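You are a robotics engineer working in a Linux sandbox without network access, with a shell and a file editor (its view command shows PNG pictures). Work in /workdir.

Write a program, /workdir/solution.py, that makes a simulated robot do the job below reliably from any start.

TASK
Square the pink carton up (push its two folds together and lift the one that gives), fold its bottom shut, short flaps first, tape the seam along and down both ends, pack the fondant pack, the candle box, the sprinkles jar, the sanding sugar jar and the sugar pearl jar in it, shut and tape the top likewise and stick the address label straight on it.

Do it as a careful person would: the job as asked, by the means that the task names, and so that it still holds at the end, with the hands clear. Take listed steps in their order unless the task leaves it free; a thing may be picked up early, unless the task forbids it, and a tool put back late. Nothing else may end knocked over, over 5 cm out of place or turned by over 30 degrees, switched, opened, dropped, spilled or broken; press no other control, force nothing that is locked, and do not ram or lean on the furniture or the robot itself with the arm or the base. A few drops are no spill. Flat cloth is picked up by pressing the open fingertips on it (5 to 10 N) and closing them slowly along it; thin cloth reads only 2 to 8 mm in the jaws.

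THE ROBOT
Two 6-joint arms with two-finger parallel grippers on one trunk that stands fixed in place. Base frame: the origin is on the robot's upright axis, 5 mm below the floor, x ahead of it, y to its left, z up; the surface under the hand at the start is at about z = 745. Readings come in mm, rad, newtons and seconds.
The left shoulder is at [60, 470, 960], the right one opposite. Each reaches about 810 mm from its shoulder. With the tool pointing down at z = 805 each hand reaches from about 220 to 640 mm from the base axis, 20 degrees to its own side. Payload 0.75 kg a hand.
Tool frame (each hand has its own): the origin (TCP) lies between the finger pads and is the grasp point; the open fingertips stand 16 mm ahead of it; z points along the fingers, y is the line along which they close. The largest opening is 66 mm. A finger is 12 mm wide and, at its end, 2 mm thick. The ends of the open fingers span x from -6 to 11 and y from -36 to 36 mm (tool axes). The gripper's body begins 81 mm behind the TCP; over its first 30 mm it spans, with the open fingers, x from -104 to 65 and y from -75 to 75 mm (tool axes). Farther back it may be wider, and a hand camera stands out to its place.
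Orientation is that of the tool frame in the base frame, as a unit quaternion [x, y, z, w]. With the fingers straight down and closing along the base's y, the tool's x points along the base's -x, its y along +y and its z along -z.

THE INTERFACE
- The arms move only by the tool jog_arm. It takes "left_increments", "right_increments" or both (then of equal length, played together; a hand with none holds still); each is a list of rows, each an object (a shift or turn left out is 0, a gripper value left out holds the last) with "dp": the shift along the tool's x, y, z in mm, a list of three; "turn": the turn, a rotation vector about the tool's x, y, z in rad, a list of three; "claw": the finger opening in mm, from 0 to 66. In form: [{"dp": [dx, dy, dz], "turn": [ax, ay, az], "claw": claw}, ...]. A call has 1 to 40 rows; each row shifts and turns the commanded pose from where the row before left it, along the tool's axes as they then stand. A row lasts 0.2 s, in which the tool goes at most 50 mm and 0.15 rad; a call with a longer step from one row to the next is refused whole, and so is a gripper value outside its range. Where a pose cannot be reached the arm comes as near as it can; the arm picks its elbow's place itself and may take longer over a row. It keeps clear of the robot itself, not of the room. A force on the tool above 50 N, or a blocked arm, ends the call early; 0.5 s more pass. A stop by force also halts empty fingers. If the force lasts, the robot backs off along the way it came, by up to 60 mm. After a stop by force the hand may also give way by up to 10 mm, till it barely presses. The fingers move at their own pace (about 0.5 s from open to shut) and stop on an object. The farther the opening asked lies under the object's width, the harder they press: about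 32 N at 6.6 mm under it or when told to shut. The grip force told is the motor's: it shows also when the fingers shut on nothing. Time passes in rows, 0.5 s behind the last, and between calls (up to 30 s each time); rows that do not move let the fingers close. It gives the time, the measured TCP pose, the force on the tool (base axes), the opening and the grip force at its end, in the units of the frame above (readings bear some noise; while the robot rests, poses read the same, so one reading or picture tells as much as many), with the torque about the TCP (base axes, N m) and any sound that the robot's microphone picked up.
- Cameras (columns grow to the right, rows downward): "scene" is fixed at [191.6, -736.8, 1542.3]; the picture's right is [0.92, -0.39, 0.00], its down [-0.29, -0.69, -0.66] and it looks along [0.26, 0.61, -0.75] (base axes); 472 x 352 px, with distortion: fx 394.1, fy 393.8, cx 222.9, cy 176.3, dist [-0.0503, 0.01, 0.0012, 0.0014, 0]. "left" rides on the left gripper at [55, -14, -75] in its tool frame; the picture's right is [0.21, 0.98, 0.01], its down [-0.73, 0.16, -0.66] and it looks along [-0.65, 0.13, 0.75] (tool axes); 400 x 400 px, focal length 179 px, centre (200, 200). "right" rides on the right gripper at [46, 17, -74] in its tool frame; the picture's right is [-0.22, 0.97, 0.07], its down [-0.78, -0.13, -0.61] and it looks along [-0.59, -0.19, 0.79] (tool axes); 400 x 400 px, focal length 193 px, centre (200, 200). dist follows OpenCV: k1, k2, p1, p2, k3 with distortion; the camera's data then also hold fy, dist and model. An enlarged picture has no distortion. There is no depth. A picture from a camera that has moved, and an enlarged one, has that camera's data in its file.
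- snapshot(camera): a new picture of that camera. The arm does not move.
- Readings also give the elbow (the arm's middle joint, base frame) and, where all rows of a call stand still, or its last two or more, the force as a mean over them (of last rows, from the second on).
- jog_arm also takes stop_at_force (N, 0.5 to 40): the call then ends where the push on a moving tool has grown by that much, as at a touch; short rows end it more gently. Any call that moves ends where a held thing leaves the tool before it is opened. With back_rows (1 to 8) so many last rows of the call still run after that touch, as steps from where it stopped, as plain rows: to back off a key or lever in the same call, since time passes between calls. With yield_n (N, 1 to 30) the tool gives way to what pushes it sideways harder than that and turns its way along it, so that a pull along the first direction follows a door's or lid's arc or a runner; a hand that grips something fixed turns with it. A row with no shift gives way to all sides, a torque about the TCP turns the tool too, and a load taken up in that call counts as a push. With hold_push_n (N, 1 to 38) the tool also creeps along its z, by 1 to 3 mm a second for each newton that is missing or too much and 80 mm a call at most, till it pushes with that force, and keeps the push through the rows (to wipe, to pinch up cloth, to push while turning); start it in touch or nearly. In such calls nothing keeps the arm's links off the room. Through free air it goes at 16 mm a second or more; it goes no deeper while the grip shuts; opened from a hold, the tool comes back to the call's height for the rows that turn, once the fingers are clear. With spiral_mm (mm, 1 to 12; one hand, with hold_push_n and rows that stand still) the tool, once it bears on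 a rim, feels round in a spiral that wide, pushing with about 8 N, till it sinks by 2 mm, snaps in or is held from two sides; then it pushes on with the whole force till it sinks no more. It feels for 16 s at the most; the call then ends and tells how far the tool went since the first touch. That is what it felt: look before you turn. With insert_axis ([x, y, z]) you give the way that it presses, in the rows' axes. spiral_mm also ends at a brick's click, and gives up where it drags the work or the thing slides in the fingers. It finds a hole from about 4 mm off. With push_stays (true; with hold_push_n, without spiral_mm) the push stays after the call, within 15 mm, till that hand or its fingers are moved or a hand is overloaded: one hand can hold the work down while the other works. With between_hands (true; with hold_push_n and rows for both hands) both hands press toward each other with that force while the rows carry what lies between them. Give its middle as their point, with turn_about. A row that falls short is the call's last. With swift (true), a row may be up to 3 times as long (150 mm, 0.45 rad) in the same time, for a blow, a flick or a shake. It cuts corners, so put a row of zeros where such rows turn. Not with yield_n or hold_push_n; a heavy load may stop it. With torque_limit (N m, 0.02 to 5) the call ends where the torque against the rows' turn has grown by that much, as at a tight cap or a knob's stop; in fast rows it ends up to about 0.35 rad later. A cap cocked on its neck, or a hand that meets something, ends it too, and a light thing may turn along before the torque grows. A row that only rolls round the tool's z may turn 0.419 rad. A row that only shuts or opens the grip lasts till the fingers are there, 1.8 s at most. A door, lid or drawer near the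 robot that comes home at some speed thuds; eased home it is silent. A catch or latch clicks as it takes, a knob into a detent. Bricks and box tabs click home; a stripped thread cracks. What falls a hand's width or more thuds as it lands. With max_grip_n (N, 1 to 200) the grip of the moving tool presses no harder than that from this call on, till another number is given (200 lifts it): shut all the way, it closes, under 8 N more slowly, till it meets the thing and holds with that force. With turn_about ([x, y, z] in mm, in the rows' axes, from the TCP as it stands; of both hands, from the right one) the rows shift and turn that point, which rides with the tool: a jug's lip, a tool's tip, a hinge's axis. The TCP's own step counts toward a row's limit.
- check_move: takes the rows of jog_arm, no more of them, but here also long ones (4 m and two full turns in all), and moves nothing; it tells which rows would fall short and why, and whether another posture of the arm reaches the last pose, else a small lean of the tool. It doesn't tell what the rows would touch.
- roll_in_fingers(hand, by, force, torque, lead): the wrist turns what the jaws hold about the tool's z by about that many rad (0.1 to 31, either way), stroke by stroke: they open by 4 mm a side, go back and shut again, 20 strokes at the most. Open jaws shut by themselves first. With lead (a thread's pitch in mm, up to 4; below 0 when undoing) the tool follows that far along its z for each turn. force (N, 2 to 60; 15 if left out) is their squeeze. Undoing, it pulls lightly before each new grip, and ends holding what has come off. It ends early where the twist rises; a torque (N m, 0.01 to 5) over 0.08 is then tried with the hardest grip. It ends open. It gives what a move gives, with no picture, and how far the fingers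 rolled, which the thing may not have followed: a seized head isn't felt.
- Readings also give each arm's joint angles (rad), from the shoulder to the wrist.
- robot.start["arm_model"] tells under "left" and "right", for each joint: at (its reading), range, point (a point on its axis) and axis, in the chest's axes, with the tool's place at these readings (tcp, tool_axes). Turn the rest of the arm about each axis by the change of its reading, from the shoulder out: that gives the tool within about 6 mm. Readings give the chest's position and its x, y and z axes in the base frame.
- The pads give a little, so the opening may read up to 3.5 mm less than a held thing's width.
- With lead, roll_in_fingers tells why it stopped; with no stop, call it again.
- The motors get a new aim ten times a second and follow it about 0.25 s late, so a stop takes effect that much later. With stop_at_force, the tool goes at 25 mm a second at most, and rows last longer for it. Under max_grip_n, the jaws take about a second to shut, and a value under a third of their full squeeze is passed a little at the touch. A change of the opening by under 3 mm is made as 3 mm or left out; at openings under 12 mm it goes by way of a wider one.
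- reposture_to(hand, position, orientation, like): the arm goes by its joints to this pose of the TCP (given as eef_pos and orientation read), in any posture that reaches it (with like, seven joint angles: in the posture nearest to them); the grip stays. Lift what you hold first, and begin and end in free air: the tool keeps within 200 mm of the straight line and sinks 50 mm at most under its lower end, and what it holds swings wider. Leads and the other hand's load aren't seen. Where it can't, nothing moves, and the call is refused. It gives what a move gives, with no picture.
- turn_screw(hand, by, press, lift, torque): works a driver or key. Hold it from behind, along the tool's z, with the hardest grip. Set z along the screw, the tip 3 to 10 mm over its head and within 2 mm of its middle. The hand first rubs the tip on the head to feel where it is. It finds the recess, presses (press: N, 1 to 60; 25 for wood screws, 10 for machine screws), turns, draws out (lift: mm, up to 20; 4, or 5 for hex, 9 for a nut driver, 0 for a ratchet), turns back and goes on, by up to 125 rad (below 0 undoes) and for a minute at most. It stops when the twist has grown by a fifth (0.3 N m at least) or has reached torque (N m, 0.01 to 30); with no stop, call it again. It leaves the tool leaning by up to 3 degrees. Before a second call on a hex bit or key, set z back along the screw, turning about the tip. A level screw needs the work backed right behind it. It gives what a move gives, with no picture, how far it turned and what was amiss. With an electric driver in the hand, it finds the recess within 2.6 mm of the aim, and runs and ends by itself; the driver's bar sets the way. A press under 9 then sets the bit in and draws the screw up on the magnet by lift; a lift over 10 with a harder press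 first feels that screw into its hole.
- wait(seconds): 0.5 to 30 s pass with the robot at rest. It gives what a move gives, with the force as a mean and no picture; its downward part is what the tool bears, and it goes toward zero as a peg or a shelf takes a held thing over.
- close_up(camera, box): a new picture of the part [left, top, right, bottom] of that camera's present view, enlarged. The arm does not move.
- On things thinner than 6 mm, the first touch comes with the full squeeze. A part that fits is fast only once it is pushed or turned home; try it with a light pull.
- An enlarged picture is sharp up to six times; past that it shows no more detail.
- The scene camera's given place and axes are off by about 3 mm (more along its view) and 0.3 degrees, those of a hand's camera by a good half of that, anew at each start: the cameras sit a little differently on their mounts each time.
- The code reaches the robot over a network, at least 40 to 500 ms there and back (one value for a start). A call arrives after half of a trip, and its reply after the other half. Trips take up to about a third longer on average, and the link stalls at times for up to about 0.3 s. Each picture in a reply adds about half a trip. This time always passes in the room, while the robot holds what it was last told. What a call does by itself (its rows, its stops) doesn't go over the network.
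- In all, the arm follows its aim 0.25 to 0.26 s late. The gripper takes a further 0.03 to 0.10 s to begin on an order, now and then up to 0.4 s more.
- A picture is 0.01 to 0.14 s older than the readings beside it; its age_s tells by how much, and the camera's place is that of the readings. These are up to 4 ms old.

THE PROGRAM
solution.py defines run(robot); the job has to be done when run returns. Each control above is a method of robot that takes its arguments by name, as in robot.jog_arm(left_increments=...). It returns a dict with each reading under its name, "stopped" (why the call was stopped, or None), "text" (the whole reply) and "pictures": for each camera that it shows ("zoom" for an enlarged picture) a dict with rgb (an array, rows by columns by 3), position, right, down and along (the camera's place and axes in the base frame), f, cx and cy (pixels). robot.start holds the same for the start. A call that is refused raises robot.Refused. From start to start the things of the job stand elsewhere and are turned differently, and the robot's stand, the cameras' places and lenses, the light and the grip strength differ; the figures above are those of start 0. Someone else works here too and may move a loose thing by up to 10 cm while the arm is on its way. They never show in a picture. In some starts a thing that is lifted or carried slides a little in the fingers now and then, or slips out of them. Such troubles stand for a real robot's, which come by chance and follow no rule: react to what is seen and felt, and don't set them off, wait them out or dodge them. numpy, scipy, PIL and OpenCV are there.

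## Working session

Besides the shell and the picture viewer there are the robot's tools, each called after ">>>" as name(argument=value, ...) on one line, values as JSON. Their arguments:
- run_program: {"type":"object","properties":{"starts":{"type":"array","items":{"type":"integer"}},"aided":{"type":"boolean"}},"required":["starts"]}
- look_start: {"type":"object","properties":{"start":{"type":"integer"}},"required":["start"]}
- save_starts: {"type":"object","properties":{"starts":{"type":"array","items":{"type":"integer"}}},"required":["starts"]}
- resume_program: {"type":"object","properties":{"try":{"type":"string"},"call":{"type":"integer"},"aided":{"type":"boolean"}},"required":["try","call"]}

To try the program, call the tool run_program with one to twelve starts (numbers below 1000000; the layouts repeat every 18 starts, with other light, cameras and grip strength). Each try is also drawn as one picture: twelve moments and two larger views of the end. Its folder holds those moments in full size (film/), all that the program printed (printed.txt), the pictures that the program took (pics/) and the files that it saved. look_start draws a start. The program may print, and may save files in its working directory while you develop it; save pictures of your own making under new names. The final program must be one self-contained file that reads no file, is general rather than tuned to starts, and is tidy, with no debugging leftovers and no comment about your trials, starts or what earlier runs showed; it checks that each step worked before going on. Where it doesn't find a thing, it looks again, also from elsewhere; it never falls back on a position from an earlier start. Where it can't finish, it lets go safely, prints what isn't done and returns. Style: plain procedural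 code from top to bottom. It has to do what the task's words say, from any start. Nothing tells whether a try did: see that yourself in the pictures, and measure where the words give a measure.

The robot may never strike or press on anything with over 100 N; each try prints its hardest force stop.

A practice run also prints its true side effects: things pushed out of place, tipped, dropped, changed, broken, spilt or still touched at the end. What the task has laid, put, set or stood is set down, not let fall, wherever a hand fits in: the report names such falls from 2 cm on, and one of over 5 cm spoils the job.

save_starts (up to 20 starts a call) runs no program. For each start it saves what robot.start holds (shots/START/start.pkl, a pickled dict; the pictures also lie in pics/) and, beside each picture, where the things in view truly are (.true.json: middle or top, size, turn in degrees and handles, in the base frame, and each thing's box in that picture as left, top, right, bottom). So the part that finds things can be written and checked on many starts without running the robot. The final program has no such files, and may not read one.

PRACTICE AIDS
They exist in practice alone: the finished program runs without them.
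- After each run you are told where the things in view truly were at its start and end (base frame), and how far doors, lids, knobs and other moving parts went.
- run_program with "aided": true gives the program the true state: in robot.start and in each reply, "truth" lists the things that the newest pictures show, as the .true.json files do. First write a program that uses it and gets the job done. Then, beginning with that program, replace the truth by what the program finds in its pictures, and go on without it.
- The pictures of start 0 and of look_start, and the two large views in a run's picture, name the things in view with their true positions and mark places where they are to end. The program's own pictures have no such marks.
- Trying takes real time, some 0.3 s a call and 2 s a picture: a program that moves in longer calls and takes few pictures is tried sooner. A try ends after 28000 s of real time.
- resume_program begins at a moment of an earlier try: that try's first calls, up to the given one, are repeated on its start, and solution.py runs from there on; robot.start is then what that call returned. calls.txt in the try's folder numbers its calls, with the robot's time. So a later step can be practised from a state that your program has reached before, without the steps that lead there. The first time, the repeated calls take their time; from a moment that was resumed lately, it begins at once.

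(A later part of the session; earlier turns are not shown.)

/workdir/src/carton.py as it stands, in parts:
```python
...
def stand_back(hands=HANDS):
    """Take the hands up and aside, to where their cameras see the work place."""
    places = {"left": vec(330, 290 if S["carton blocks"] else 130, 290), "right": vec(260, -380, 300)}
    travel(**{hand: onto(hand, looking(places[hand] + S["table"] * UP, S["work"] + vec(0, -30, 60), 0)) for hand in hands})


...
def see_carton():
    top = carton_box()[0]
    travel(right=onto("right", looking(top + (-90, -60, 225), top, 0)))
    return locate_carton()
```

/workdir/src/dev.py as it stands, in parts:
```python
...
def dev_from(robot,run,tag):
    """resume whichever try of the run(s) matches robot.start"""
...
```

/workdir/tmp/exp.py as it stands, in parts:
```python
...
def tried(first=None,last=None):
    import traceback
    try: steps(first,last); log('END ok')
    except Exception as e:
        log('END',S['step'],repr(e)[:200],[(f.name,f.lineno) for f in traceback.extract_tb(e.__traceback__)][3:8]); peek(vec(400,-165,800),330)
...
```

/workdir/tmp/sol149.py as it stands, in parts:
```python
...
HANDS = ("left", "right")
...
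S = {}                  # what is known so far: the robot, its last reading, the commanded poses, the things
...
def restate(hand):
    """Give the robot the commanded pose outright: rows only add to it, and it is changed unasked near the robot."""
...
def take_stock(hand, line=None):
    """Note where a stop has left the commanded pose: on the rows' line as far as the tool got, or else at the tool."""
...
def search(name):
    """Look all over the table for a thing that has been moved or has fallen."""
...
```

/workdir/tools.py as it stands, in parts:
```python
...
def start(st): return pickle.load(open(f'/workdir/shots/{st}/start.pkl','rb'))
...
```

```bash
cd /workdir; cat runs/15[1-3]_*/log.txt | grep -v TRUE | cut -c1-170
```

```text
[155] carton [ 375. -189.  -74.   81.] err [-0.6  1.1 -0.4] 81 in 0.86 out 0.01 
[158] tipped t=275.5 | r p[ 484 -214  981] e[ 2 -3  0] F[-8 -5  4] M[2 0 0] w2.4
meant [ 410.  -230.   -74.4]
[164] carton [ 398. -248.  -75.   78.    1.   -1.   -1.   -0.] err [ 0.4  0.4 -0.2] 77 in 0.86 out 0.03 
MARK stood call 164 t 283.1 06:25:09
END ok
[166] restate right [-19 -13   1   8  -3 -22] [-10 -11  -3   7  -2 -10]
[169] carton [ 398. -248.  -75.   78.    1.   -1.    1.   -0.] err [ 0.4  0.3 -0.2] 77 in 0.86 out 0.02 
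[176] carton [ 429. -151.  -15.   77.    2.   -1.   -1.   -4.] err [ 0.2 -0.4 -0.5] 76 in 0.78 out 0.01 
[183] carton [ 413. -167.  -14.   77.   -1.    0.   -1.    3.] err [-0.2  0.8 -0.1] 76 in 0.78 out 0.02 
[149] carton [ 356. -249.  -81.   85.] err [ 1.  -0.7  1.3] 85 in 0.88 out 0.01 
[152] tipped t=292.5 | r p[ 467 -214  987] e[ 4 -5 -1] F[-11  -6  -3] M[ 0  0 -1] w2.3
meant [ 390.  -230.   -80.6]
[158] carton [ 397. -248.  -81.   84.    1.   -1.    1.   -3.] err [-0.7 -0.2  0. ] 84 in 0.88 out 0.01 
MARK stood call 158 t 300.1 06:29:42
END ok
[162] carton [ 397. -248.  -81.   84.    1.   -1.    1.   -4.] err [-0.6 -0.1  0. ] 84 in 0.88 out 0.01 
[169] carton [ 417. -141.  -13.   84.    2.   -0.    0.   -3.] err [-1.2  1.   0.1] 84 in 0.86 out 0.03 
[169] carton [ 417. -141.  -13.   84.    2.   -0.    0.   -3.] err [-1.2  1.   0.1] 84 in 0.86 out 0.03 
[173] restate right [-22 -14   4  16   4 -24] [-10  -7  -2  10   4  -9]
[177] carton [ 398. -165.  -17.   84.    2.   -1.    1.   -9.] err [ 0.1  2.7 -1.1] 84 in 0.87 out 0.02 
[149] carton [ 400. -263.  -81.   90.] err [ 0.6 -1.3  0.4] 90 in 0.85 out 0.01 
[152] tipped t=255.3 | r p[ 482 -201  985] e[ 1 -3 -1] F[-10  -8   2] M[0 0 0] w2.4
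meant [ 410.  -230.   -80.9]
[158] carton [ 394. -236.  -81.   90.    1.   -2.   -1.    1.] err [ 0.7  0.5 -0.3] 90 in 0.86 out 0.02 
MARK stood call 158 t 262.6 06:33:40
END ok
[162] carton [ 394. -236.  -81.   90.   -0.   -2.   -1.    1.] err [ 0.7  0.5 -0.4] 90 in 0.86 out 0.01 
[169] carton [ 425. -165.  -16.   87.    2.   -3.   -2.   -2.] err [ 0.8 -0.2 -0.4] 87 in 0.80 out 0.02 
```

```bash
cd /workdir; cat <<'EOF' | ./all.sh
def run(robot):
    if robot.start['time']<800:
        dev_from(robot,'150_start109','splay')
    else:
        dev_from(robot,'150_start103','red'); S['robot'].n=557
        for h in HANDS: take_stock(h); restate(h)
        see_carton(); stand_back(); search('blue jar')
    tried('pack','pack')
EOF
grep -n "seen white jar" runs/150_start103/log.txt | head -3
```

```text
146:[310] seen white jar [383.  72. -90.] err [-1.8 -0.2  0. ] sc 0.78 [0.1 0.1] jar 0.97 0.09
216:[494] seen white jar [398. 217. -90.] err [-1.9 -0.8  0. ] sc 0.80 [0.1 0.1] jar 0.97 0.10
223:[512] seen white jar [345.  20. -90.] err [-3.6  0.5  0. ] sc 0.73 [0.1 0.1] jar 0.91 0.04
```

>>> resume_program(try="150_start109", call=304, aided=true)

```text
start 109: the program ran to its end; ended at 932 s after 237 calls; force stops 0; side effects: none; picture: runs/154_start109/film.png
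truly, at the start (base frame, mm): fondant pack middle [353.0, 140.0, 750.0], turned -71.0 degrees; pink carton inside top [387.0, -186.0, 812.0], turned -88.0 degrees; candle box middle [511.0, 8.0, 747.0], turned 154.0 degrees; sprinkles jar middle [305.0, -38.0, 768.0], turned 50.0 degrees; sanding sugar jar middle [304.0, 281.0, 768.0], turned -28.0 degrees; sugar pearl jar middle [390.0, 57.0, 768.0], turned 79.0 degrees; address label middle [454.0, 171.0, 809.0], turned -67.0 degrees; pink carton left wall middle [430.0, -150.0, 742.0], turned to 2.0 degrees (shut 90.0, open 0.0); pink carton left bottom flap middle [345.0, -153.0, 742.0], turned to 0.0 degrees (shut 90.0, open 0.0); pink carton front bottom flap middle [343.0, -188.0, 736.0], turned to 0.0 degrees (shut 90.0, open 0.0); pink carton back wall middle [437.0, -335.0, 745.0], turned to 178.0 degrees (shut 90.0, open 0.0); pink carton back bottom flap middle [348.0, -338.0, 745.0], turned to 0.0 degrees (shut 90.0, open 0.0); pink carton left top flap middle [515.0, -146.0, 742.0], turned to 0.0 degrees (shut 90.0, open 0.0); pink carton front top flap middle [520.0, -181.0, 736.0], turned to 0.0 degrees (shut 90.0, open 0.0); pink carton back top flap middle [526.0, -331.0, 745.0], turned to 0.0 degrees (shut 90.0, open 0.0); leaflet middle [738.0, -177.0, 866.0], turned -92.0 degrees
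truly, at the end (base frame, mm): pink carton middle [403.0, -297.0, 786.0], turned 164.0 degrees; fondant pack middle [420.0, -231.0, 754.0], turned -103.0 degrees; candle box middle [424.0, -230.0, 783.0], turned 74.0 degrees; sprinkles jar middle [474.0, -272.0, 775.0], turned -176.0 degrees; sanding sugar jar middle [491.0, -203.0, 775.0], turned -73.0 degrees; sugar pearl jar middle [363.0, -203.0, 775.0], turned 155.0 degrees; address label middle [454.0, 171.0, 809.0], turned -67.0 degrees; pink carton front top flap middle [395.0, -325.0, 861.0], turned to -50.0 degrees (shut 90.0, open 0.0); pink carton right top flap middle [286.0, -184.0, 858.0], turned to -48.9 degrees (shut 90.0, open 0.0); label feeder middle [478.0, 181.0, 771.0], turned -67.0 degrees; pink carton back top flap middle [449.0, -117.0, 858.0], turned to -56.3 degrees (shut 90.0, open 0.0); pink carton right wall middle [314.0, -191.0, 786.0], turned to 87.5 degrees (shut 90.0, open 0.0); pink carton right bottom flap middle [351.0, -200.0, 739.0], turned to 89.8 degrees (shut 90.0, open 0.0); pink carton left top flap middle [555.0, -260.0, 860.0], turned to -45.3 degrees (shut 90.0, open 0.0); pink carton back wall middle [440.0, -148.0, 786.0], turned to 92.5 degrees (shut 90.0, open 0.0); pink carton left wall middle [529.0, -254.0, 786.0], turned to 87.5 degrees (shut 90.0, open 0.0)
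truly, parts that move: pink carton left wall turns from 90 (shut) to 0 (open) degrees: 2 at the start, 2 to 135 on the way, 87.5 at the end; pink carton left bottom flap turns from 90 (shut) to 0 (open) degrees: 0 at the start, -0.3 to 105.9 on the way, 89.8 at the end; pink carton front bottom flap turns from 90 (shut) to 0 (open) degrees: 0 at the start, -1.5 to 90.3 on the way, 90.1 at the end; pink carton back wall turns from 90 (shut) to 0 (open) degrees: 178 at the start, 45 to 178 on the way, 92.5 at the end; pink carton back bottom flap turns from 90 (shut) to 0 (open) degrees: 0 at the start, -2.8 to 90.3 on the way, 90.1 at the end; pink carton left top flap turns from 90 (shut) to 0 (open) degrees: 0 at the start, -92.3 to 0 on the way, -45.3 at the end; pink carton front top flap turns from 90 (shut) to 0 (open) degrees: 0 at the start, -100.7 to 11.6 on the way, -50 at the end; pink carton back top flap turns from 90 (shut) to 0 (open) degrees: 0 at the start, -111.6 to 4.4 on the way, -56.3 at the end
```

>>> resume_program(try="149_start103", call=557, aided=true)

```text
start 103: the program ran to its end; ended at 1296 s after 147 calls; force stops 0; side effects: none; picture: runs/155_start103/film.png
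truly, at the start (base frame, mm): pink carton middle [523.0, -225.0, 737.0], turned -85.0 degrees; fondant pack middle [323.0, 158.0, 751.0], turned 14.0 degrees; pink carton inside top [478.0, -229.0, 813.0], turned -85.0 degrees; candle box middle [331.0, -73.0, 748.0], turned 103.0 degrees; sprinkles jar middle [430.0, -16.0, 772.0], turned -144.0 degrees; sanding sugar jar middle [472.0, 183.0, 772.0], turned 99.0 degrees; sugar pearl jar middle [385.0, 69.0, 772.0], turned -135.0 degrees; address label middle [540.0, 48.0, 810.0], turned -82.0 degrees; pink carton back bottom flap middle [446.0, -382.0, 746.0], turned to 0.0 degrees (shut 90.0, open 0.0); pink carton front bottom flap middle [434.0, -233.0, 737.0], turned to 0.0 degrees (shut 90.0, open 0.0); pink carton left bottom flap middle [435.0, -197.0, 743.0], turned to 0.0 degrees (shut 90.0, open 0.0); pink carton back wall middle [535.0, -375.0, 746.0], turned to 178.0 degrees (shut 90.0, open 0.0); label feeder middle [566.0, 52.0, 772.0], turned -82.0 degrees; pink carton left wall middle [520.0, -190.0, 743.0], turned to 2.0 degrees (shut 90.0, open 0.0); pink carton back top flap middle [623.0, -368.0, 746.0], turned to 0.0 degrees (shut 90.0, open 0.0); pink carton front top flap middle [611.0, -218.0, 737.0], turned to 0.0 degrees (shut 90.0, open 0.0)
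truly, at the end (base frame, mm): pink carton middle [408.0, -304.0, 787.0], turned 165.0 degrees; fondant pack middle [428.0, -243.0, 755.0], turned -104.0 degrees; pink carton inside top [428.0, -229.0, 743.0], turned 165.0 degrees; candle box middle [430.0, -242.0, 784.0], turned 75.0 degrees; sprinkles jar middle [480.0, -281.0, 779.0], turned 155.0 degrees; sanding sugar jar middle [500.0, -213.0, 779.0], turned -172.0 degrees; sugar pearl jar middle [367.0, -214.0, 779.0], turned -86.0 degrees; address label middle [540.0, 48.0, 810.0], turned -82.0 degrees; pink carton front top flap middle [400.0, -332.0, 863.0], turned to -49.7 degrees (shut 90.0, open 0.0); pink carton right top flap middle [294.0, -193.0, 860.0], turned to -47.9 degrees (shut 90.0, open 0.0); pink carton right wall middle [321.0, -201.0, 787.0], turned to 90.9 degrees (shut 90.0, open 0.0); pink carton back top flap middle [458.0, -125.0, 859.0], turned to -56.1 degrees (shut 90.0, open 0.0); label feeder middle [566.0, 52.0, 772.0], turned -82.0 degrees; pink carton right bottom flap middle [358.0, -211.0, 740.0], turned to 89.8 degrees (shut 90.0, open 0.0); pink carton front bottom flap middle [418.0, -267.0, 737.0], turned to 90.1 degrees (shut 90.0, open 0.0); pink carton left top flap middle [563.0, -266.0, 861.0], turned to -45.4 degrees (shut 90.0, open 0.0)
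truly, parts that move: pink carton back bottom flap turns from 90 (shut) to 0 (open) degrees: 0 at the start, -2.2 to 90.3 on the way, 90.1 at the end; pink carton front bottom flap turns from 90 (shut) to 0 (open) degrees: 0 at the start, -1.4 to 90.3 on the way, 90.1 at the end; pink carton left bottom flap turns from 90 (shut) to 0 (open) degrees: 0 at the start, 0 to 107.7 on the way, 89.8 at the end; pink carton back wall turns from 90 (shut) to 0 (open) degrees: 178 at the start, 45 to 178 on the way, 89.1 at the end; pink carton left wall turns from 90 (shut) to 0 (open) degrees: 2 at the start, 2 to 135 on the way, 90.9 at the end; pink carton back top flap turns from 90 (shut) to 0 (open) degrees: 0 at the start, -111 to 2.9 on the way, -56.1 at the end; pink carton front top flap turns from 90 (shut) to 0 (open) degrees: 0 at the start, -99.5 to 12.5 on the way, -49.7 at the end; pink carton left top flap turns from 90 (shut) to 0 (open) degrees: 0 at the start, -92.1 to 0.4 on the way, -45.4 at the end
```

```bash
cd /workdir; for r in runs/15[45]_*; do grep -v "TRUE\|] carton\|restate" $r/log.txt | cut -c1-130 | head -24; tail -1 $r/log.txt; done
```

```text
[320] seen red jar [277. 192. -90.] err [ 0.7 -0.7  0. ] sc 0.86 [0.1 0.1] jar 0.97 0.00
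[323] grip red jar t=592.3 | l p[278 193 796] e[ 1  1 -2] F[0 0 2] M[-2  1  0] w44.5
shift red jar left 45 [542.2 293.3 799.1]
[327] put t=601.3 | l p[540 293 797] e[-1  0 -2] F[0 0 2] M[1 0 0] w44.5
[333] seen white jar [400. 265. -90.] err [-0.3 -0.2  0. ] sc 0.75 [0.1 0.1] jar 0.94 0.01
[336] grip white jar t=619.3 | l p[401 266 796] e[ 1  1 -2] F[0 0 4] M[0 1 0] w44.5
shift white jar left 45 [591.1 220.  798.8]
[341] put t=628.2 | l p[589 219 796] e[-2  0 -3] F[0 0 0] M[1 1 1] w44.5
[347] seen fondant pack [350. 141. -70.] err [0.4 0.1 0.6] sc 0.80 [0.2 0.1] box 0.93 0.00
[348] seen fondant pack [350. 141. -70.] err [0.3 0.  0.6] sc 0.77 [0.1 0.1] box 0.94 0.00
[351] grip fondant pack t=646.7 | l p[351 139 766] e[ 1 -1 -1] F[0 1 2] M[1 2 0] w48.1
shift fondant pack left 87 [320.7  25.2 767.9]
[355] put t=654.8 | l p[322  23 774] e[ 2 -2  7] F[-5  9  7] M[2 3 0] w46.3
[365] seen fondant pack [325.  23.  74.] err [ 0.5 -0.1  0.2] sc 0.80 [0.1 0.1] box 0.96 0.00
[366] seen fondant pack [325.  23.  74.] err [ 0.5  0.1 -0.1] sc 0.77 [0.1 0.1] box 1.00 0.00
[369] grip fondant pack t=676.0 | r p[325  21 762] e[ 0 -2 -4] F[2 2 2] M[0 1 0] w46.5
[374] put t=684.6 | r p[ 414 -232  775] e[1 0 0] F[0 1 2] M[-1  1  1] w46.3
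MARK fondant call 380 t 691.1 06:45:14
[389] seen candle box [507.   9. -26.] err [-0.5 -0.   0.1] sc 0.64 [0.1 0.1] box 0.89 0.00
[390] seen candle box [507.   9. -26.] err [-0.6 -0.1  0.1] sc 0.77 [0.1 0.1] box 0.92 0.00
[393] grip candle box t=707.6 | l p[508   7 759] e[ 1 -1  0] F[-12  14   3] M[-1 -1  1] w43.2
shift candle box left 87 [320.7  25.2 760.4]
[397] put t=716.7 | l p[319  25 760] e[-1  0  0] F[-5  8  4] M[1 1 0] w43.2
[407] seen candle box [320.  25.  74.] err [ 0.3 -0.4  0.5] sc 0.69 [0.1 0.1] box 0.92 0.00
END ok
[577] seen blue jar [304. 251. -90.] err [-3.9 -7.8  0. ] sc 0.46 [0.2 0.2] jar 0.74 0.31
[577] seen blue jar [306. 258. -74.] err [-1.5 -0.9  0. ] sc 0.58 [0.2 0.2] lying jar 0.99 0.39
lid [29.  30.2 31.  32.4 26.1] [47.7 52.3 49.4 51.2 46.2]
[586] seen blue jar [306. 258. -75.] err [-1.1 -1.5  0. ] sc 0.60 [0.1 0.1] lying jar 0.98 0.21
lid [30.8 26.6] [47.2  nan]
[589] grip blue jar t=1091.0 | l p[305 269 761] e[ 3 -2  0] F[-1  1  4] M[2 0 1] w42.6
  [590] stopped in row 3 (left hand): the held thing left the tool; the commanded pose is now the measured one
[604] seen blue jar [304. 252. -90.] err [-3.6 -7.1  0. ] sc 0.46 [0.2 0.2] jar 0.75 0.31
[604] seen blue jar [305. 258. -74.] err [-2.2 -1.   0. ] sc 0.58 [0.2 0.1] lying jar 0.99 0.39
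lid [27.6 29.9 31.6 31.8 26.3] [48.2 52.5 48.4 51.2 46.1]
[614] seen blue jar [306. 258. -74.] err [-1.9 -1.1  0. ] sc 0.59 [0.1 0.1] lying jar 0.99 0.21
lid [31.1 26.9] [48.7  nan]
[617] grip blue jar t=1141.3 | l p[303 271 760] e[ 2  0 -1] F[-2  2  2] M[-1  0 -1] w42.6
shift blue jar left 47 [343.2 144.7 787.3]
[621] put t=1152.5 | l p[344 142 787] e[ 2 -3  0] F[-1  8  3] M[2 0 1] w42.6
[633] seen blue jar [345. 143. -90.] err [-2.2 -0.8  0. ] sc 0.74 [0.1 0.1] jar 0.93 0.04
[636] grip blue jar t=1181.2 | l p[344 143 802] e[-1  0 -1] F[0 0 2] M[-2  0  0] w43.0
shift blue jar left 83 [348.   20.  804.6]
[640] put t=1188.8 | l p[350  21 801] e[ 2  2 -3] F[0 0 1] M[ 1  1 -1] w43.0
[650] seen blue jar [349.  23. -90.] err [-3.5  0.5  0. ] sc 0.75 [0.1 0.1] jar 0.93 0.04
[653] grip blue jar t=1210.1 | r p[350  20 797] e[ 1 -2 -6] F[ 6 10  4] M[-1  2  0] w42.7
[658] put t=1220.8 | r p[ 498 -207  809] e[-2  1 -2] F[1 0 3] M[0 1 1] w42.7
MARK blue call 664 t 1227.2 07:04:18
[673] seen white jar [399. 218. -90.] err [-2.6 -0.1  0. ] sc 0.78 [0.1 0.1] jar 0.96 0.07
END ok
```

```bash
cd /workdir && python3 strip.py && wc -l solution.py && awk 'length>140' solution.py | head
```

```text
unused globals set()
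S keys used once ['gun home']
2227 lines; longest 140 ; over 140: 0
2226 solution.py
```

>>> run_program(starts=[112,113,114,115,116,117,118,119,120,121,122,123])

```text
start 112: the program ran to its end; ended at 1163 s after 687 calls; force stops 0; side effects: none; picture: runs/156_start112/film.png
truly, at the start (base frame, mm): pink carton middle [414.0, -182.0, 746.0], turned -79.0 degrees; fondant pack middle [299.0, 8.0, 760.0], turned -133.0 degrees; pink carton inside top [370.0, -191.0, 822.0], turned -79.0 degrees; candle box middle [408.0, 293.0, 756.0], turned 60.0 degrees; sprinkles jar middle [382.0, 165.0, 778.0], turned 32.0 degrees; sanding sugar jar middle [376.0, 80.0, 778.0], turned 94.0 degrees; sugar pearl jar middle [280.0, 188.0, 778.0], turned -14.0 degrees; address label middle [525.0, 90.0, 819.0], turned -105.0 degrees; label feeder middle [551.0, 83.0, 781.0], turned -105.0 degrees; pink carton left bottom flap middle [324.0, -164.0, 752.0], turned to 0.0 degrees (shut 90.0, open 0.0); pink carton front bottom flap middle [327.0, -199.0, 746.0], turned to 0.0 degrees (shut 90.0, open 0.0); pink carton left wall middle [407.0, -148.0, 752.0], turned to 2.0 degrees (shut 90.0, open 0.0); pink carton left top flap middle [490.0, -131.0, 752.0], turned to 0.0 degrees (shut 90.0, open 0.0); pink carton front top flap middle [501.0, -165.0, 746.0], turned to 0.0 degrees (shut 90.0, open 0.0); pink carton back bottom flap middle [356.0, -346.0, 755.0], turned to 0.0 degrees (shut 90.0, open 0.0); pink carton back wall middle [443.0, -329.0, 755.0], turned to 178.0 degrees (shut 90.0, open 0.0)
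truly, at the end (base frame, mm): pink carton middle [389.0, -240.0, 796.0], turned 166.0 degrees; address label middle [416.0, -154.0, 849.0], turned -103.0 degrees; pink carton front top flap middle [398.0, -203.0, 847.0], turned to 90.3 degrees (shut 90.0, open 0.0); pink carton right top flap middle [339.0, -150.0, 843.0], turned to 90.0 degrees (shut 90.0, open 0.0); pink carton back top flap middle [423.0, -130.0, 847.0], turned to 90.3 degrees (shut 90.0, open 0.0); label feeder middle [551.0, 83.0, 781.0], turned -105.0 degrees; pink carton back wall middle [432.0, -93.0, 796.0], turned to 87.7 degrees (shut 90.0, open 0.0); pink carton right wall middle [302.0, -139.0, 796.0], turned to 92.3 degrees (shut 90.0, open 0.0); pink carton left top flap middle [482.0, -183.0, 843.0], turned to 90.0 degrees (shut 90.0, open 0.0); blue tape gun middle [485.0, -521.0, 773.0], turned 30.0 degrees; pink carton left wall middle [519.0, -194.0, 796.0], turned to 92.3 degrees (shut 90.0, open 0.0)
truly, parts that move: pink carton left bottom flap turns from 90 (shut) to 0 (open) degrees: 0 at the start, -0.7 to 104.6 on the way, 89.7 at the end; pink carton front bottom flap turns from 90 (shut) to 0 (open) degrees: 0 at the start, -1.4 to 90.3 on the way, 90 at the end; pink carton left wall turns from 90 (shut) to 0 (open) degrees: 2 at the start, 2 to 135 on the way, 92.3 at the end; pink carton left top flap turns from 90 (shut) to 0 (open) degrees: 0 at the start, -91.9 to 107.6 on the way, 90 at the end; pink carton front top flap turns from 90 (shut) to 0 (open) degrees: 0 at the start, -100.8 to 90.3 on the way, 90.3 at the end; pink carton back bottom flap turns from 90 (shut) to 0 (open) degrees: 0 at the start, -2.7 to 90.3 on the way, 90 at the end; pink carton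 back wall turns from 90 (shut) to 0 (open) degrees: 178 at the start, 45 to 178 on the way, 87.7 at the end; pink carton back top flap turns from 90 (shut) to 0 (open) degrees: 0 at the start, -113.1 to 90.3 on the way, 90.3 at the end
The carton is packed, taped and labelled.

start 113: the program ran to its end; ended at 1303 s after 703 calls; force stops 0; side effects: none; picture: runs/156_start113/film.png
truly, at the start (base frame, mm): fondant pack middle [351.0, 80.0, 756.0], turned 67.0 degrees; pink carton inside top [488.0, -233.0, 820.0], turned -129.0 degrees; candle box middle [327.0, -70.0, 753.0], turned -95.0 degrees; sprinkles jar middle [473.0, -67.0, 778.0], turned -144.0 degrees; sanding sugar jar middle [361.0, 177.0, 778.0], turned -167.0 degrees; sugar pearl jar middle [435.0, 39.0, 778.0], turned 125.0 degrees; address label middle [580.0, -49.0, 817.0], turned -101.0 degrees; pink carton front bottom flap middle [454.0, -205.0, 743.0], turned to 0.0 degrees (shut 90.0, open 0.0); pink carton back bottom flap middle [359.0, -322.0, 752.0], turned to 0.0 degrees (shut 90.0, open 0.0); pink carton left bottom flap middle [479.0, -180.0, 750.0], turned to 0.0 degrees (shut 90.0, open 0.0); pink carton back wall middle [428.0, -378.0, 752.0], turned to 178.0 degrees (shut 90.0, open 0.0); pink carton right bottom flap middle [340.0, -352.0, 746.0], turned to -0.0 degrees (shut 90.0, open 0.0); pink carton left wall middle [545.0, -234.0, 750.0], turned to 2.0 degrees (shut 90.0, open 0.0); pink carton right wall middle [406.0, -405.0, 746.0], turned to 2.0 degrees (shut 90.0, open 0.0); pink carton front top flap middle [592.0, -317.0, 743.0], turned to 0.0 degrees (shut 90.0, open 0.0); pink carton left top flap middle [611.0, -287.0,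 750.0], turned to 0.0 degrees (shut 90.0, open 0.0)
truly, at the end (base frame, mm): pink carton middle [405.0, -241.0, 794.0], turned 168.0 degrees; address label middle [431.0, -170.0, 846.0], turned -103.0 degrees; pink carton front top flap middle [413.0, -204.0, 845.0], turned to 90.2 degrees (shut 90.0, open 0.0); pink carton right top flap middle [352.0, -153.0, 841.0], turned to 90.0 degrees (shut 90.0, open 0.0); pink carton back top flap middle [436.0, -130.0, 844.0], turned to 90.3 degrees (shut 90.0, open 0.0); pink carton back wall middle [444.0, -93.0, 794.0], turned to 87.6 degrees (shut 90.0, open 0.0); pink carton right wall middle [315.0, -143.0, 794.0], turned to 92.4 degrees (shut 90.0, open 0.0); pink carton left top flap middle [497.0, -181.0, 841.0], turned to 90.0 degrees (shut 90.0, open 0.0); pink carton left wall middle [534.0, -190.0, 794.0], turned to 92.4 degrees (shut 90.0, open 0.0); label feeder middle [606.0, -54.0, 779.0], turned -101.0 degrees; blue tape gun middle [463.0, -624.0, 771.0], turned -23.0 degrees
truly, parts that move: pink carton front bottom flap turns from 90 (shut) to 0 (open) degrees: 0 at the start, -1.3 to 90.3 on the way, 90 at the end; pink carton back bottom flap turns from 90 (shut) to 0 (open) degrees: 0 at the start, 0 to 90.3 on the way, 90 at the end; pink carton left bottom flap turns from 90 (shut) to 0 (open) degrees: 0 at the start, -0.4 to 104.9 on the way, 89.7 at the end; pink carton back wall turns from 90 (shut) to 0 (open) degrees: 178 at the start, 45 to 178 on the way, 87.6 at the end; pink carton right bottom flap turns from 90 (shut) to 0 (open) degrees: -0 at the start, -0 to 155.9 on the way, 89.7 at the end; pink carton left wall turns from 90 (shut) to 0 (open) degrees: 2 at the start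, 2 to 135 on the way, 92.4 at the end; pink carton right wall turns from 90 (shut) to 0 (open) degrees: 2 at the start, 2 to 135 on the way, 92.4 at the end; pink carton front top flap turns from 90 (shut) to 0 (open) degrees: 0 at the start, -100.2 to 90.3 on the way, 90.2 at the end
The carton is packed, taped and labelled.

start 114: the program ran to its end; ended at 1248 s after 636 calls; force stops 0; side effects: none; picture: runs/156_start114/film.png
truly, at the start (base frame, mm): pink carton middle [432.0, -75.0, 740.0], turned -91.0 degrees; fondant pack middle [306.0, 216.0, 754.0], turned 5.0 degrees; pink carton inside top [387.0, -74.0, 817.0], turned -91.0 degrees; candle box middle [445.0, 246.0, 751.0], turned 86.0 degrees; sprinkles jar middle [333.0, 128.0, 772.0], turned -109.0 degrees; sanding sugar jar middle [458.0, 92.0, 772.0], turned 113.0 degrees; sugar pearl jar middle [368.0, 320.0, 772.0], turned 46.0 degrees; address label middle [582.0, 206.0, 813.0], turned -80.0 degrees; pink carton front bottom flap middle [343.0, -73.0, 740.0], turned to 0.0 degrees (shut 90.0, open 0.0); pink carton left bottom flap middle [348.0, -38.0, 747.0], turned to 0.0 degrees (shut 90.0, open 0.0); pink carton back bottom flap middle [339.0, -223.0, 749.0], turned to 0.0 degrees (shut 90.0, open 0.0); pink carton left wall middle [433.0, -40.0, 747.0], turned to 2.0 degrees (shut 90.0, open 0.0); pink carton back wall middle [428.0, -225.0, 749.0], turned to 178.0 degrees (shut 90.0, open 0.0); pink carton left top flap middle [518.0, -42.0, 747.0], turned to 0.0 degrees (shut 90.0, open 0.0); pink carton front top flap middle [521.0, -77.0, 740.0], turned to 0.0 degrees (shut 90.0, open 0.0); pink carton back top flap middle [517.0, -227.0, 749.0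], turned to 0.0 degrees (shut 90.0, open 0.0)
truly, at the end (base frame, mm): pink carton middle [402.0, -242.0, 791.0], turned 165.0 degrees; address label middle [437.0, -154.0, 843.0], turned -104.0 degrees; pink carton front top flap middle [412.0, -205.0, 841.0], turned to 90.2 degrees (shut 90.0, open 0.0); pink carton right top flap middle [354.0, -150.0, 837.0], turned to 90.0 degrees (shut 90.0, open 0.0); pink carton back top flap middle [439.0, -132.0, 841.0], turned to 90.3 degrees (shut 90.0, open 0.0); pink carton back wall middle [449.0, -95.0, 791.0], turned to 87.6 degrees (shut 90.0, open 0.0); pink carton right wall middle [318.0, -138.0, 791.0], turned to 92.4 degrees (shut 90.0, open 0.0); pink carton left top flap middle [497.0, -187.0, 837.0], turned to 90.0 degrees (shut 90.0, open 0.0); label feeder middle [608.0, 210.0, 776.0], turned -80.0 degrees; pink carton left wall middle [533.0, -198.0, 791.0], turned to 92.4 degrees (shut 90.0, open 0.0); blue tape gun middle [587.0, -430.0, 767.0], turned 28.0 degrees
truly, parts that move: pink carton front bottom flap turns from 90 (shut) to 0 (open) degrees: 0 at the start, -1.4 to 90.3 on the way, 90 at the end; pink carton left bottom flap turns from 90 (shut) to 0 (open) degrees: 0 at the start, -0.1 to 105.1 on the way, 89.7 at the end; pink carton back bottom flap turns from 90 (shut) to 0 (open) degrees: 0 at the start, -1.3 to 90.3 on the way, 90 at the end; pink carton left wall turns from 90 (shut) to 0 (open) degrees: 2 at the start, 2 to 135 on the way, 92.4 at the end; pink carton back wall turns from 90 (shut) to 0 (open) degrees: 178 at the start, 45 to 178 on the way, 87.6 at the end; pink carton left top flap turns from 90 (shut) to 0 (open) degrees: 0 at the start, -94.5 to 108.1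 on the way, 90 at the end; pink carton front top flap turns from 90 (shut) to 0 (open) degrees: 0 at the start, -99.6 to 90.3 on the way, 90.2 at the end; pink carton back top flap turns from 90 (shut) to 0 (open) degrees: 0 at the start, -109.1 to 90.3 on the way, 90.3 at the end
The carton is packed, taped and labelled.

start 115: the program ran to its end; ended at 1364 s after 659 calls; force stops 0; side effects: none; picture: runs/156_start115/film.png
truly, at the start (base frame, mm): pink carton middle [411.0, -173.0, 744.0], turned -92.0 degrees; fondant pack middle [413.0, 122.0, 758.0], turned -153.0 degrees; pink carton inside top [367.0, -172.0, 820.0], turned -92.0 degrees; candle box middle [309.0, 223.0, 754.0], turned 11.0 degrees; sprinkles jar middle [503.0, 12.0, 779.0], turned -62.0 degrees; sanding sugar jar middle [394.0, 273.0, 779.0], turned 174.0 degrees; sugar pearl jar middle [382.0, 28.0, 779.0], turned -52.0 degrees; address label middle [533.0, 121.0, 817.0], turned -92.0 degrees; pink carton left bottom flap middle [327.0, -135.0, 750.0], turned to 0.0 degrees (shut 90.0, open 0.0); pink carton left wall middle [412.0, -138.0, 750.0], turned to 2.0 degrees (shut 90.0, open 0.0); pink carton front bottom flap middle [322.0, -170.0, 744.0], turned to 0.0 degrees (shut 90.0, open 0.0); pink carton left top flap middle [497.0, -141.0, 750.0], turned to 0.0 degrees (shut 90.0, open 0.0); pink carton front top flap middle [500.0, -176.0, 744.0], turned to 0.0 degrees (shut 90.0, open 0.0); pink carton back bottom flap middle [317.0, -320.0, 753.0], turned to 0.0 degrees (shut 90.0, open 0.0); pink carton back wall middle [406.0, -323.0, 753.0], turned to 178.0 degrees (shut 90.0, open 0.0); pink carton back top flap middle [495.0, -326.0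, 753.0], turned to 0.0 degrees (shut 90.0, open 0.0)
truly, at the end (base frame, mm): pink carton middle [393.0, -248.0, 794.0], turned 161.0 degrees; address label middle [429.0, -164.0, 847.0], turned -108.0 degrees; pink carton front top flap middle [405.0, -212.0, 845.0], turned to 90.2 degrees (shut 90.0, open 0.0); pink carton right top flap middle [347.0, -151.0, 841.0], turned to 90.0 degrees (shut 90.0, open 0.0); pink carton back top flap middle [428.0, -138.0, 845.0], turned to 90.3 degrees (shut 90.0, open 0.0); label feeder middle [559.0, 120.0, 779.0], turned -92.0 degrees; pink carton back wall middle [440.0, -102.0, 794.0], turned to 90.7 degrees (shut 90.0, open 0.0); pink carton right wall middle [311.0, -139.0, 794.0], turned to 89.3 degrees (shut 90.0, open 0.0); pink carton left top flap middle [487.0, -199.0, 841.0], turned to 90.0 degrees (shut 90.0, open 0.0); blue tape gun middle [426.0, -565.0, 771.0], turned -9.0 degrees; pink carton left wall middle [523.0, -210.0, 794.0], turned to 89.3 degrees (shut 90.0, open 0.0)
truly, parts that move: pink carton left bottom flap turns from 90 (shut) to 0 (open) degrees: 0 at the start, 0 to 105.5 on the way, 89.7 at the end; pink carton left wall turns from 90 (shut) to 0 (open) degrees: 2 at the start, 2 to 135 on the way, 89.3 at the end; pink carton front bottom flap turns from 90 (shut) to 0 (open) degrees: 0 at the start, -1.1 to 90.3 on the way, 90 at the end; pink carton left top flap turns from 90 (shut) to 0 (open) degrees: 0 at the start, -92 to 102.2 on the way, 90 at the end; pink carton front top flap turns from 90 (shut) to 0 (open) degrees: 0 at the start, -100.5 to 90.3 on the way, 90.2 at the end; pink carton back bottom flap turns from 90 (shut) to 0 (open) degrees: 0 at the start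, -1.4 to 90.3 on the way, 90 at the end; pink carton back wall turns from 90 (shut) to 0 (open) degrees: 178 at the start, 45 to 178 on the way, 90.7 at the end; pink carton back top flap turns from 90 (shut) to 0 (open) degrees: 0 at the start, -110.4 to 90.3 on the way, 90.3 at the end
The carton is packed, taped and labelled.

start 116: the program ran to its end; ended at 1303 s after 717 calls; force stops 0; side effects: none; picture: runs/156_start116/film.png
truly, at the start (base frame, mm): fondant pack middle [339.0, -40.0, 760.0], turned -94.0 degrees; pink carton inside top [484.0, -271.0, 821.0], turned -98.0 degrees; candle box middle [327.0, 94.0, 755.0], turned 73.0 degrees; sprinkles jar middle [426.0, 39.0, 780.0], turned 176.0 degrees; sanding sugar jar middle [406.0, -61.0, 780.0], turned -87.0 degrees; sugar pearl jar middle [475.0, 134.0, 780.0], turned 33.0 degrees; address label middle [574.0, -16.0, 818.0], turned -116.0 degrees; pink carton back bottom flap middle [419.0, -413.0, 754.0], turned to 0.0 degrees (shut 90.0, open 0.0); pink carton front bottom flap middle [440.0, -265.0, 745.0], turned to 0.0 degrees (shut 90.0, open 0.0); pink carton back wall middle [507.0, -426.0, 754.0], turned to 178.0 degrees (shut 90.0, open 0.0); pink carton right bottom flap middle [418.0, -449.0, 747.0], turned to -0.0 degrees (shut 90.0, open 0.0); pink carton left bottom flap middle [449.0, -231.0, 751.0], turned to 0.0 degrees (shut 90.0, open 0.0); pink carton right wall middle [502.0, -461.0, 747.0], turned to 2.0 degrees (shut 90.0, open 0.0); label feeder middle [597.0, -27.0, 780.0], turned -116.0 degrees; pink carton left wall middle [533.0, -242.0, 751.0], turned to 2.0 degrees (shut 90.0, open 0.0); pink carton back top flap middle [595.0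, -438.0, 754.0], turned to 0.0 degrees (shut 90.0, open 0.0)
truly, at the end (base frame, mm): pink carton middle [393.0, -238.0, 795.0], turned 161.0 degrees; address label middle [425.0, -163.0, 848.0], turned -108.0 degrees; pink carton front top flap middle [405.0, -202.0, 846.0], turned to 90.2 degrees (shut 90.0, open 0.0); pink carton right top flap middle [347.0, -140.0, 842.0], turned to 90.0 degrees (shut 90.0, open 0.0); pink carton back top flap middle [428.0, -128.0, 846.0], turned to 90.3 degrees (shut 90.0, open 0.0); pink carton back wall middle [441.0, -92.0, 795.0], turned to 91.0 degrees (shut 90.0, open 0.0); pink carton right wall middle [311.0, -128.0, 795.0], turned to 89.0 degrees (shut 90.0, open 0.0); pink carton left top flap middle [486.0, -189.0, 842.0], turned to 90.0 degrees (shut 90.0, open 0.0); pink carton left wall middle [522.0, -201.0, 795.0], turned to 89.0 degrees (shut 90.0, open 0.0); label feeder middle [597.0, -27.0, 780.0], turned -116.0 degrees
truly, parts that move: pink carton back bottom flap turns from 90 (shut) to 0 (open) degrees: 0 at the start, -1.7 to 90.3 on the way, 90 at the end; pink carton front bottom flap turns from 90 (shut) to 0 (open) degrees: 0 at the start, -1.5 to 90.3 on the way, 90 at the end; pink carton back wall turns from 90 (shut) to 0 (open) degrees: 178 at the start, 45 to 178 on the way, 91 at the end; pink carton right bottom flap turns from 90 (shut) to 0 (open) degrees: -0 at the start, -0.1 to 153.8 on the way, 89.7 at the end; pink carton left bottom flap turns from 90 (shut) to 0 (open) degrees: 0 at the start, -1.4 to 105.8 on the way, 89.7 at the end; pink carton right wall turns from 90 (shut) to 0 (open) degrees: 2 at the start, 2 to 135 on the way, 89 at the end; pink carton left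 wall turns from 90 (shut) to 0 (open) degrees: 2 at the start, 2 to 135 on the way, 89 at the end; pink carton back top flap turns from 90 (shut) to 0 (open) degrees: 0 at the start, -109.1 to 90.3 on the way, 90.3 at the end
The carton is packed, taped and labelled.

start 117: the program ran to its end; ended at 1293 s after 650 calls; force stops 0; side effects: none; picture: runs/156_start117/film.png
truly, at the start (base frame, mm): pink carton middle [425.0, -63.0, 740.0], turned -88.0 degrees; fondant pack middle [375.0, 172.0, 755.0], turned -84.0 degrees; pink carton inside top [380.0, -64.0, 817.0], turned -88.0 degrees; candle box middle [498.0, 151.0, 751.0], turned 51.0 degrees; sprinkles jar middle [570.0, 39.0, 773.0], turned 97.0 degrees; sanding sugar jar middle [391.0, 340.0, 773.0], turned 51.0 degrees; sugar pearl jar middle [522.0, 279.0, 773.0], turned 36.0 degrees; address label middle [623.0, 199.0, 814.0], turned -99.0 degrees; pink carton left bottom flap middle [339.0, -31.0, 747.0], turned to 0.0 degrees (shut 90.0, open 0.0); pink carton front bottom flap middle [336.0, -66.0, 740.0], turned to 0.0 degrees (shut 90.0, open 0.0); pink carton left wall middle [423.0, -28.0, 747.0], turned to 2.0 degrees (shut 90.0, open 0.0); pink carton back bottom flap middle [341.0, -216.0, 750.0], turned to 0.0 degrees (shut 90.0, open 0.0); pink carton back wall middle [430.0, -213.0, 750.0], turned to 178.0 degrees (shut 90.0, open 0.0); pink carton left top flap middle [508.0, -25.0, 747.0], turned to 0.0 degrees (shut 90.0, open 0.0); pink carton front top flap middle [513.0, -60.0, 740.0], turned to 0.0 degrees (shut 90.0, open 0.0); pink carton back top flap middle [519.0, -210.0, 750.0], turned to 0.0 degrees (shut 90.0, open 0.0)
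truly, at the end (base frame, mm): pink carton middle [417.0, -242.0, 791.0], turned 163.0 degrees; address label middle [450.0, -156.0, 844.0], turned -106.0 degrees; pink carton front top flap middle [428.0, -206.0, 842.0], turned to 90.2 degrees (shut 90.0, open 0.0); pink carton right top flap middle [367.0, -146.0, 838.0], turned to 90.0 degrees (shut 90.0, open 0.0); pink carton back top flap middle [447.0, -131.0, 842.0], turned to 90.3 degrees (shut 90.0, open 0.0); pink carton back wall middle [458.0, -94.0, 791.0], turned to 91.3 degrees (shut 90.0, open 0.0); pink carton right wall middle [330.0, -136.0, 791.0], turned to 88.7 degrees (shut 90.0, open 0.0); pink carton left top flap middle [508.0, -190.0, 838.0], turned to 90.0 degrees (shut 90.0, open 0.0); label feeder middle [648.0, 195.0, 776.0], turned -99.0 degrees; pink carton left wall middle [544.0, -200.0, 791.0], turned to 88.7 degrees (shut 90.0, open 0.0); blue tape gun middle [557.0, -463.0, 768.0], turned -15.0 degrees
truly, parts that move: pink carton left bottom flap turns from 90 (shut) to 0 (open) degrees: 0 at the start, -0.5 to 107.8 on the way, 89.7 at the end; pink carton front bottom flap turns from 90 (shut) to 0 (open) degrees: 0 at the start, -0.5 to 90.4 on the way, 90 at the end; pink carton left wall turns from 90 (shut) to 0 (open) degrees: 2 at the start, 2 to 135 on the way, 88.7 at the end; pink carton back bottom flap turns from 90 (shut) to 0 (open) degrees: 0 at the start, -3.9 to 90.3 on the way, 90 at the end; pink carton back wall turns from 90 (shut) to 0 (open) degrees: 178 at the start, 45 to 178 on the way, 91.3 at the end; pink carton left top flap turns from 90 (shut) to 0 (open) degrees: 0 at the start, -89.5 to 107.8 on the way, 90 at the end; pink carton front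 top flap turns from 90 (shut) to 0 (open) degrees: 0 at the start, -102.3 to 90.3 on the way, 90.2 at the end; pink carton back top flap turns from 90 (shut) to 0 (open) degrees: 0 at the start, -113.5 to 90.3 on the way, 90.3 at the end
The carton is packed, taped and labelled.

start 118: the program ran to its end; ended at 1457 s after 674 calls; force stops 0; side effects: none; picture: runs/156_start118/film.png
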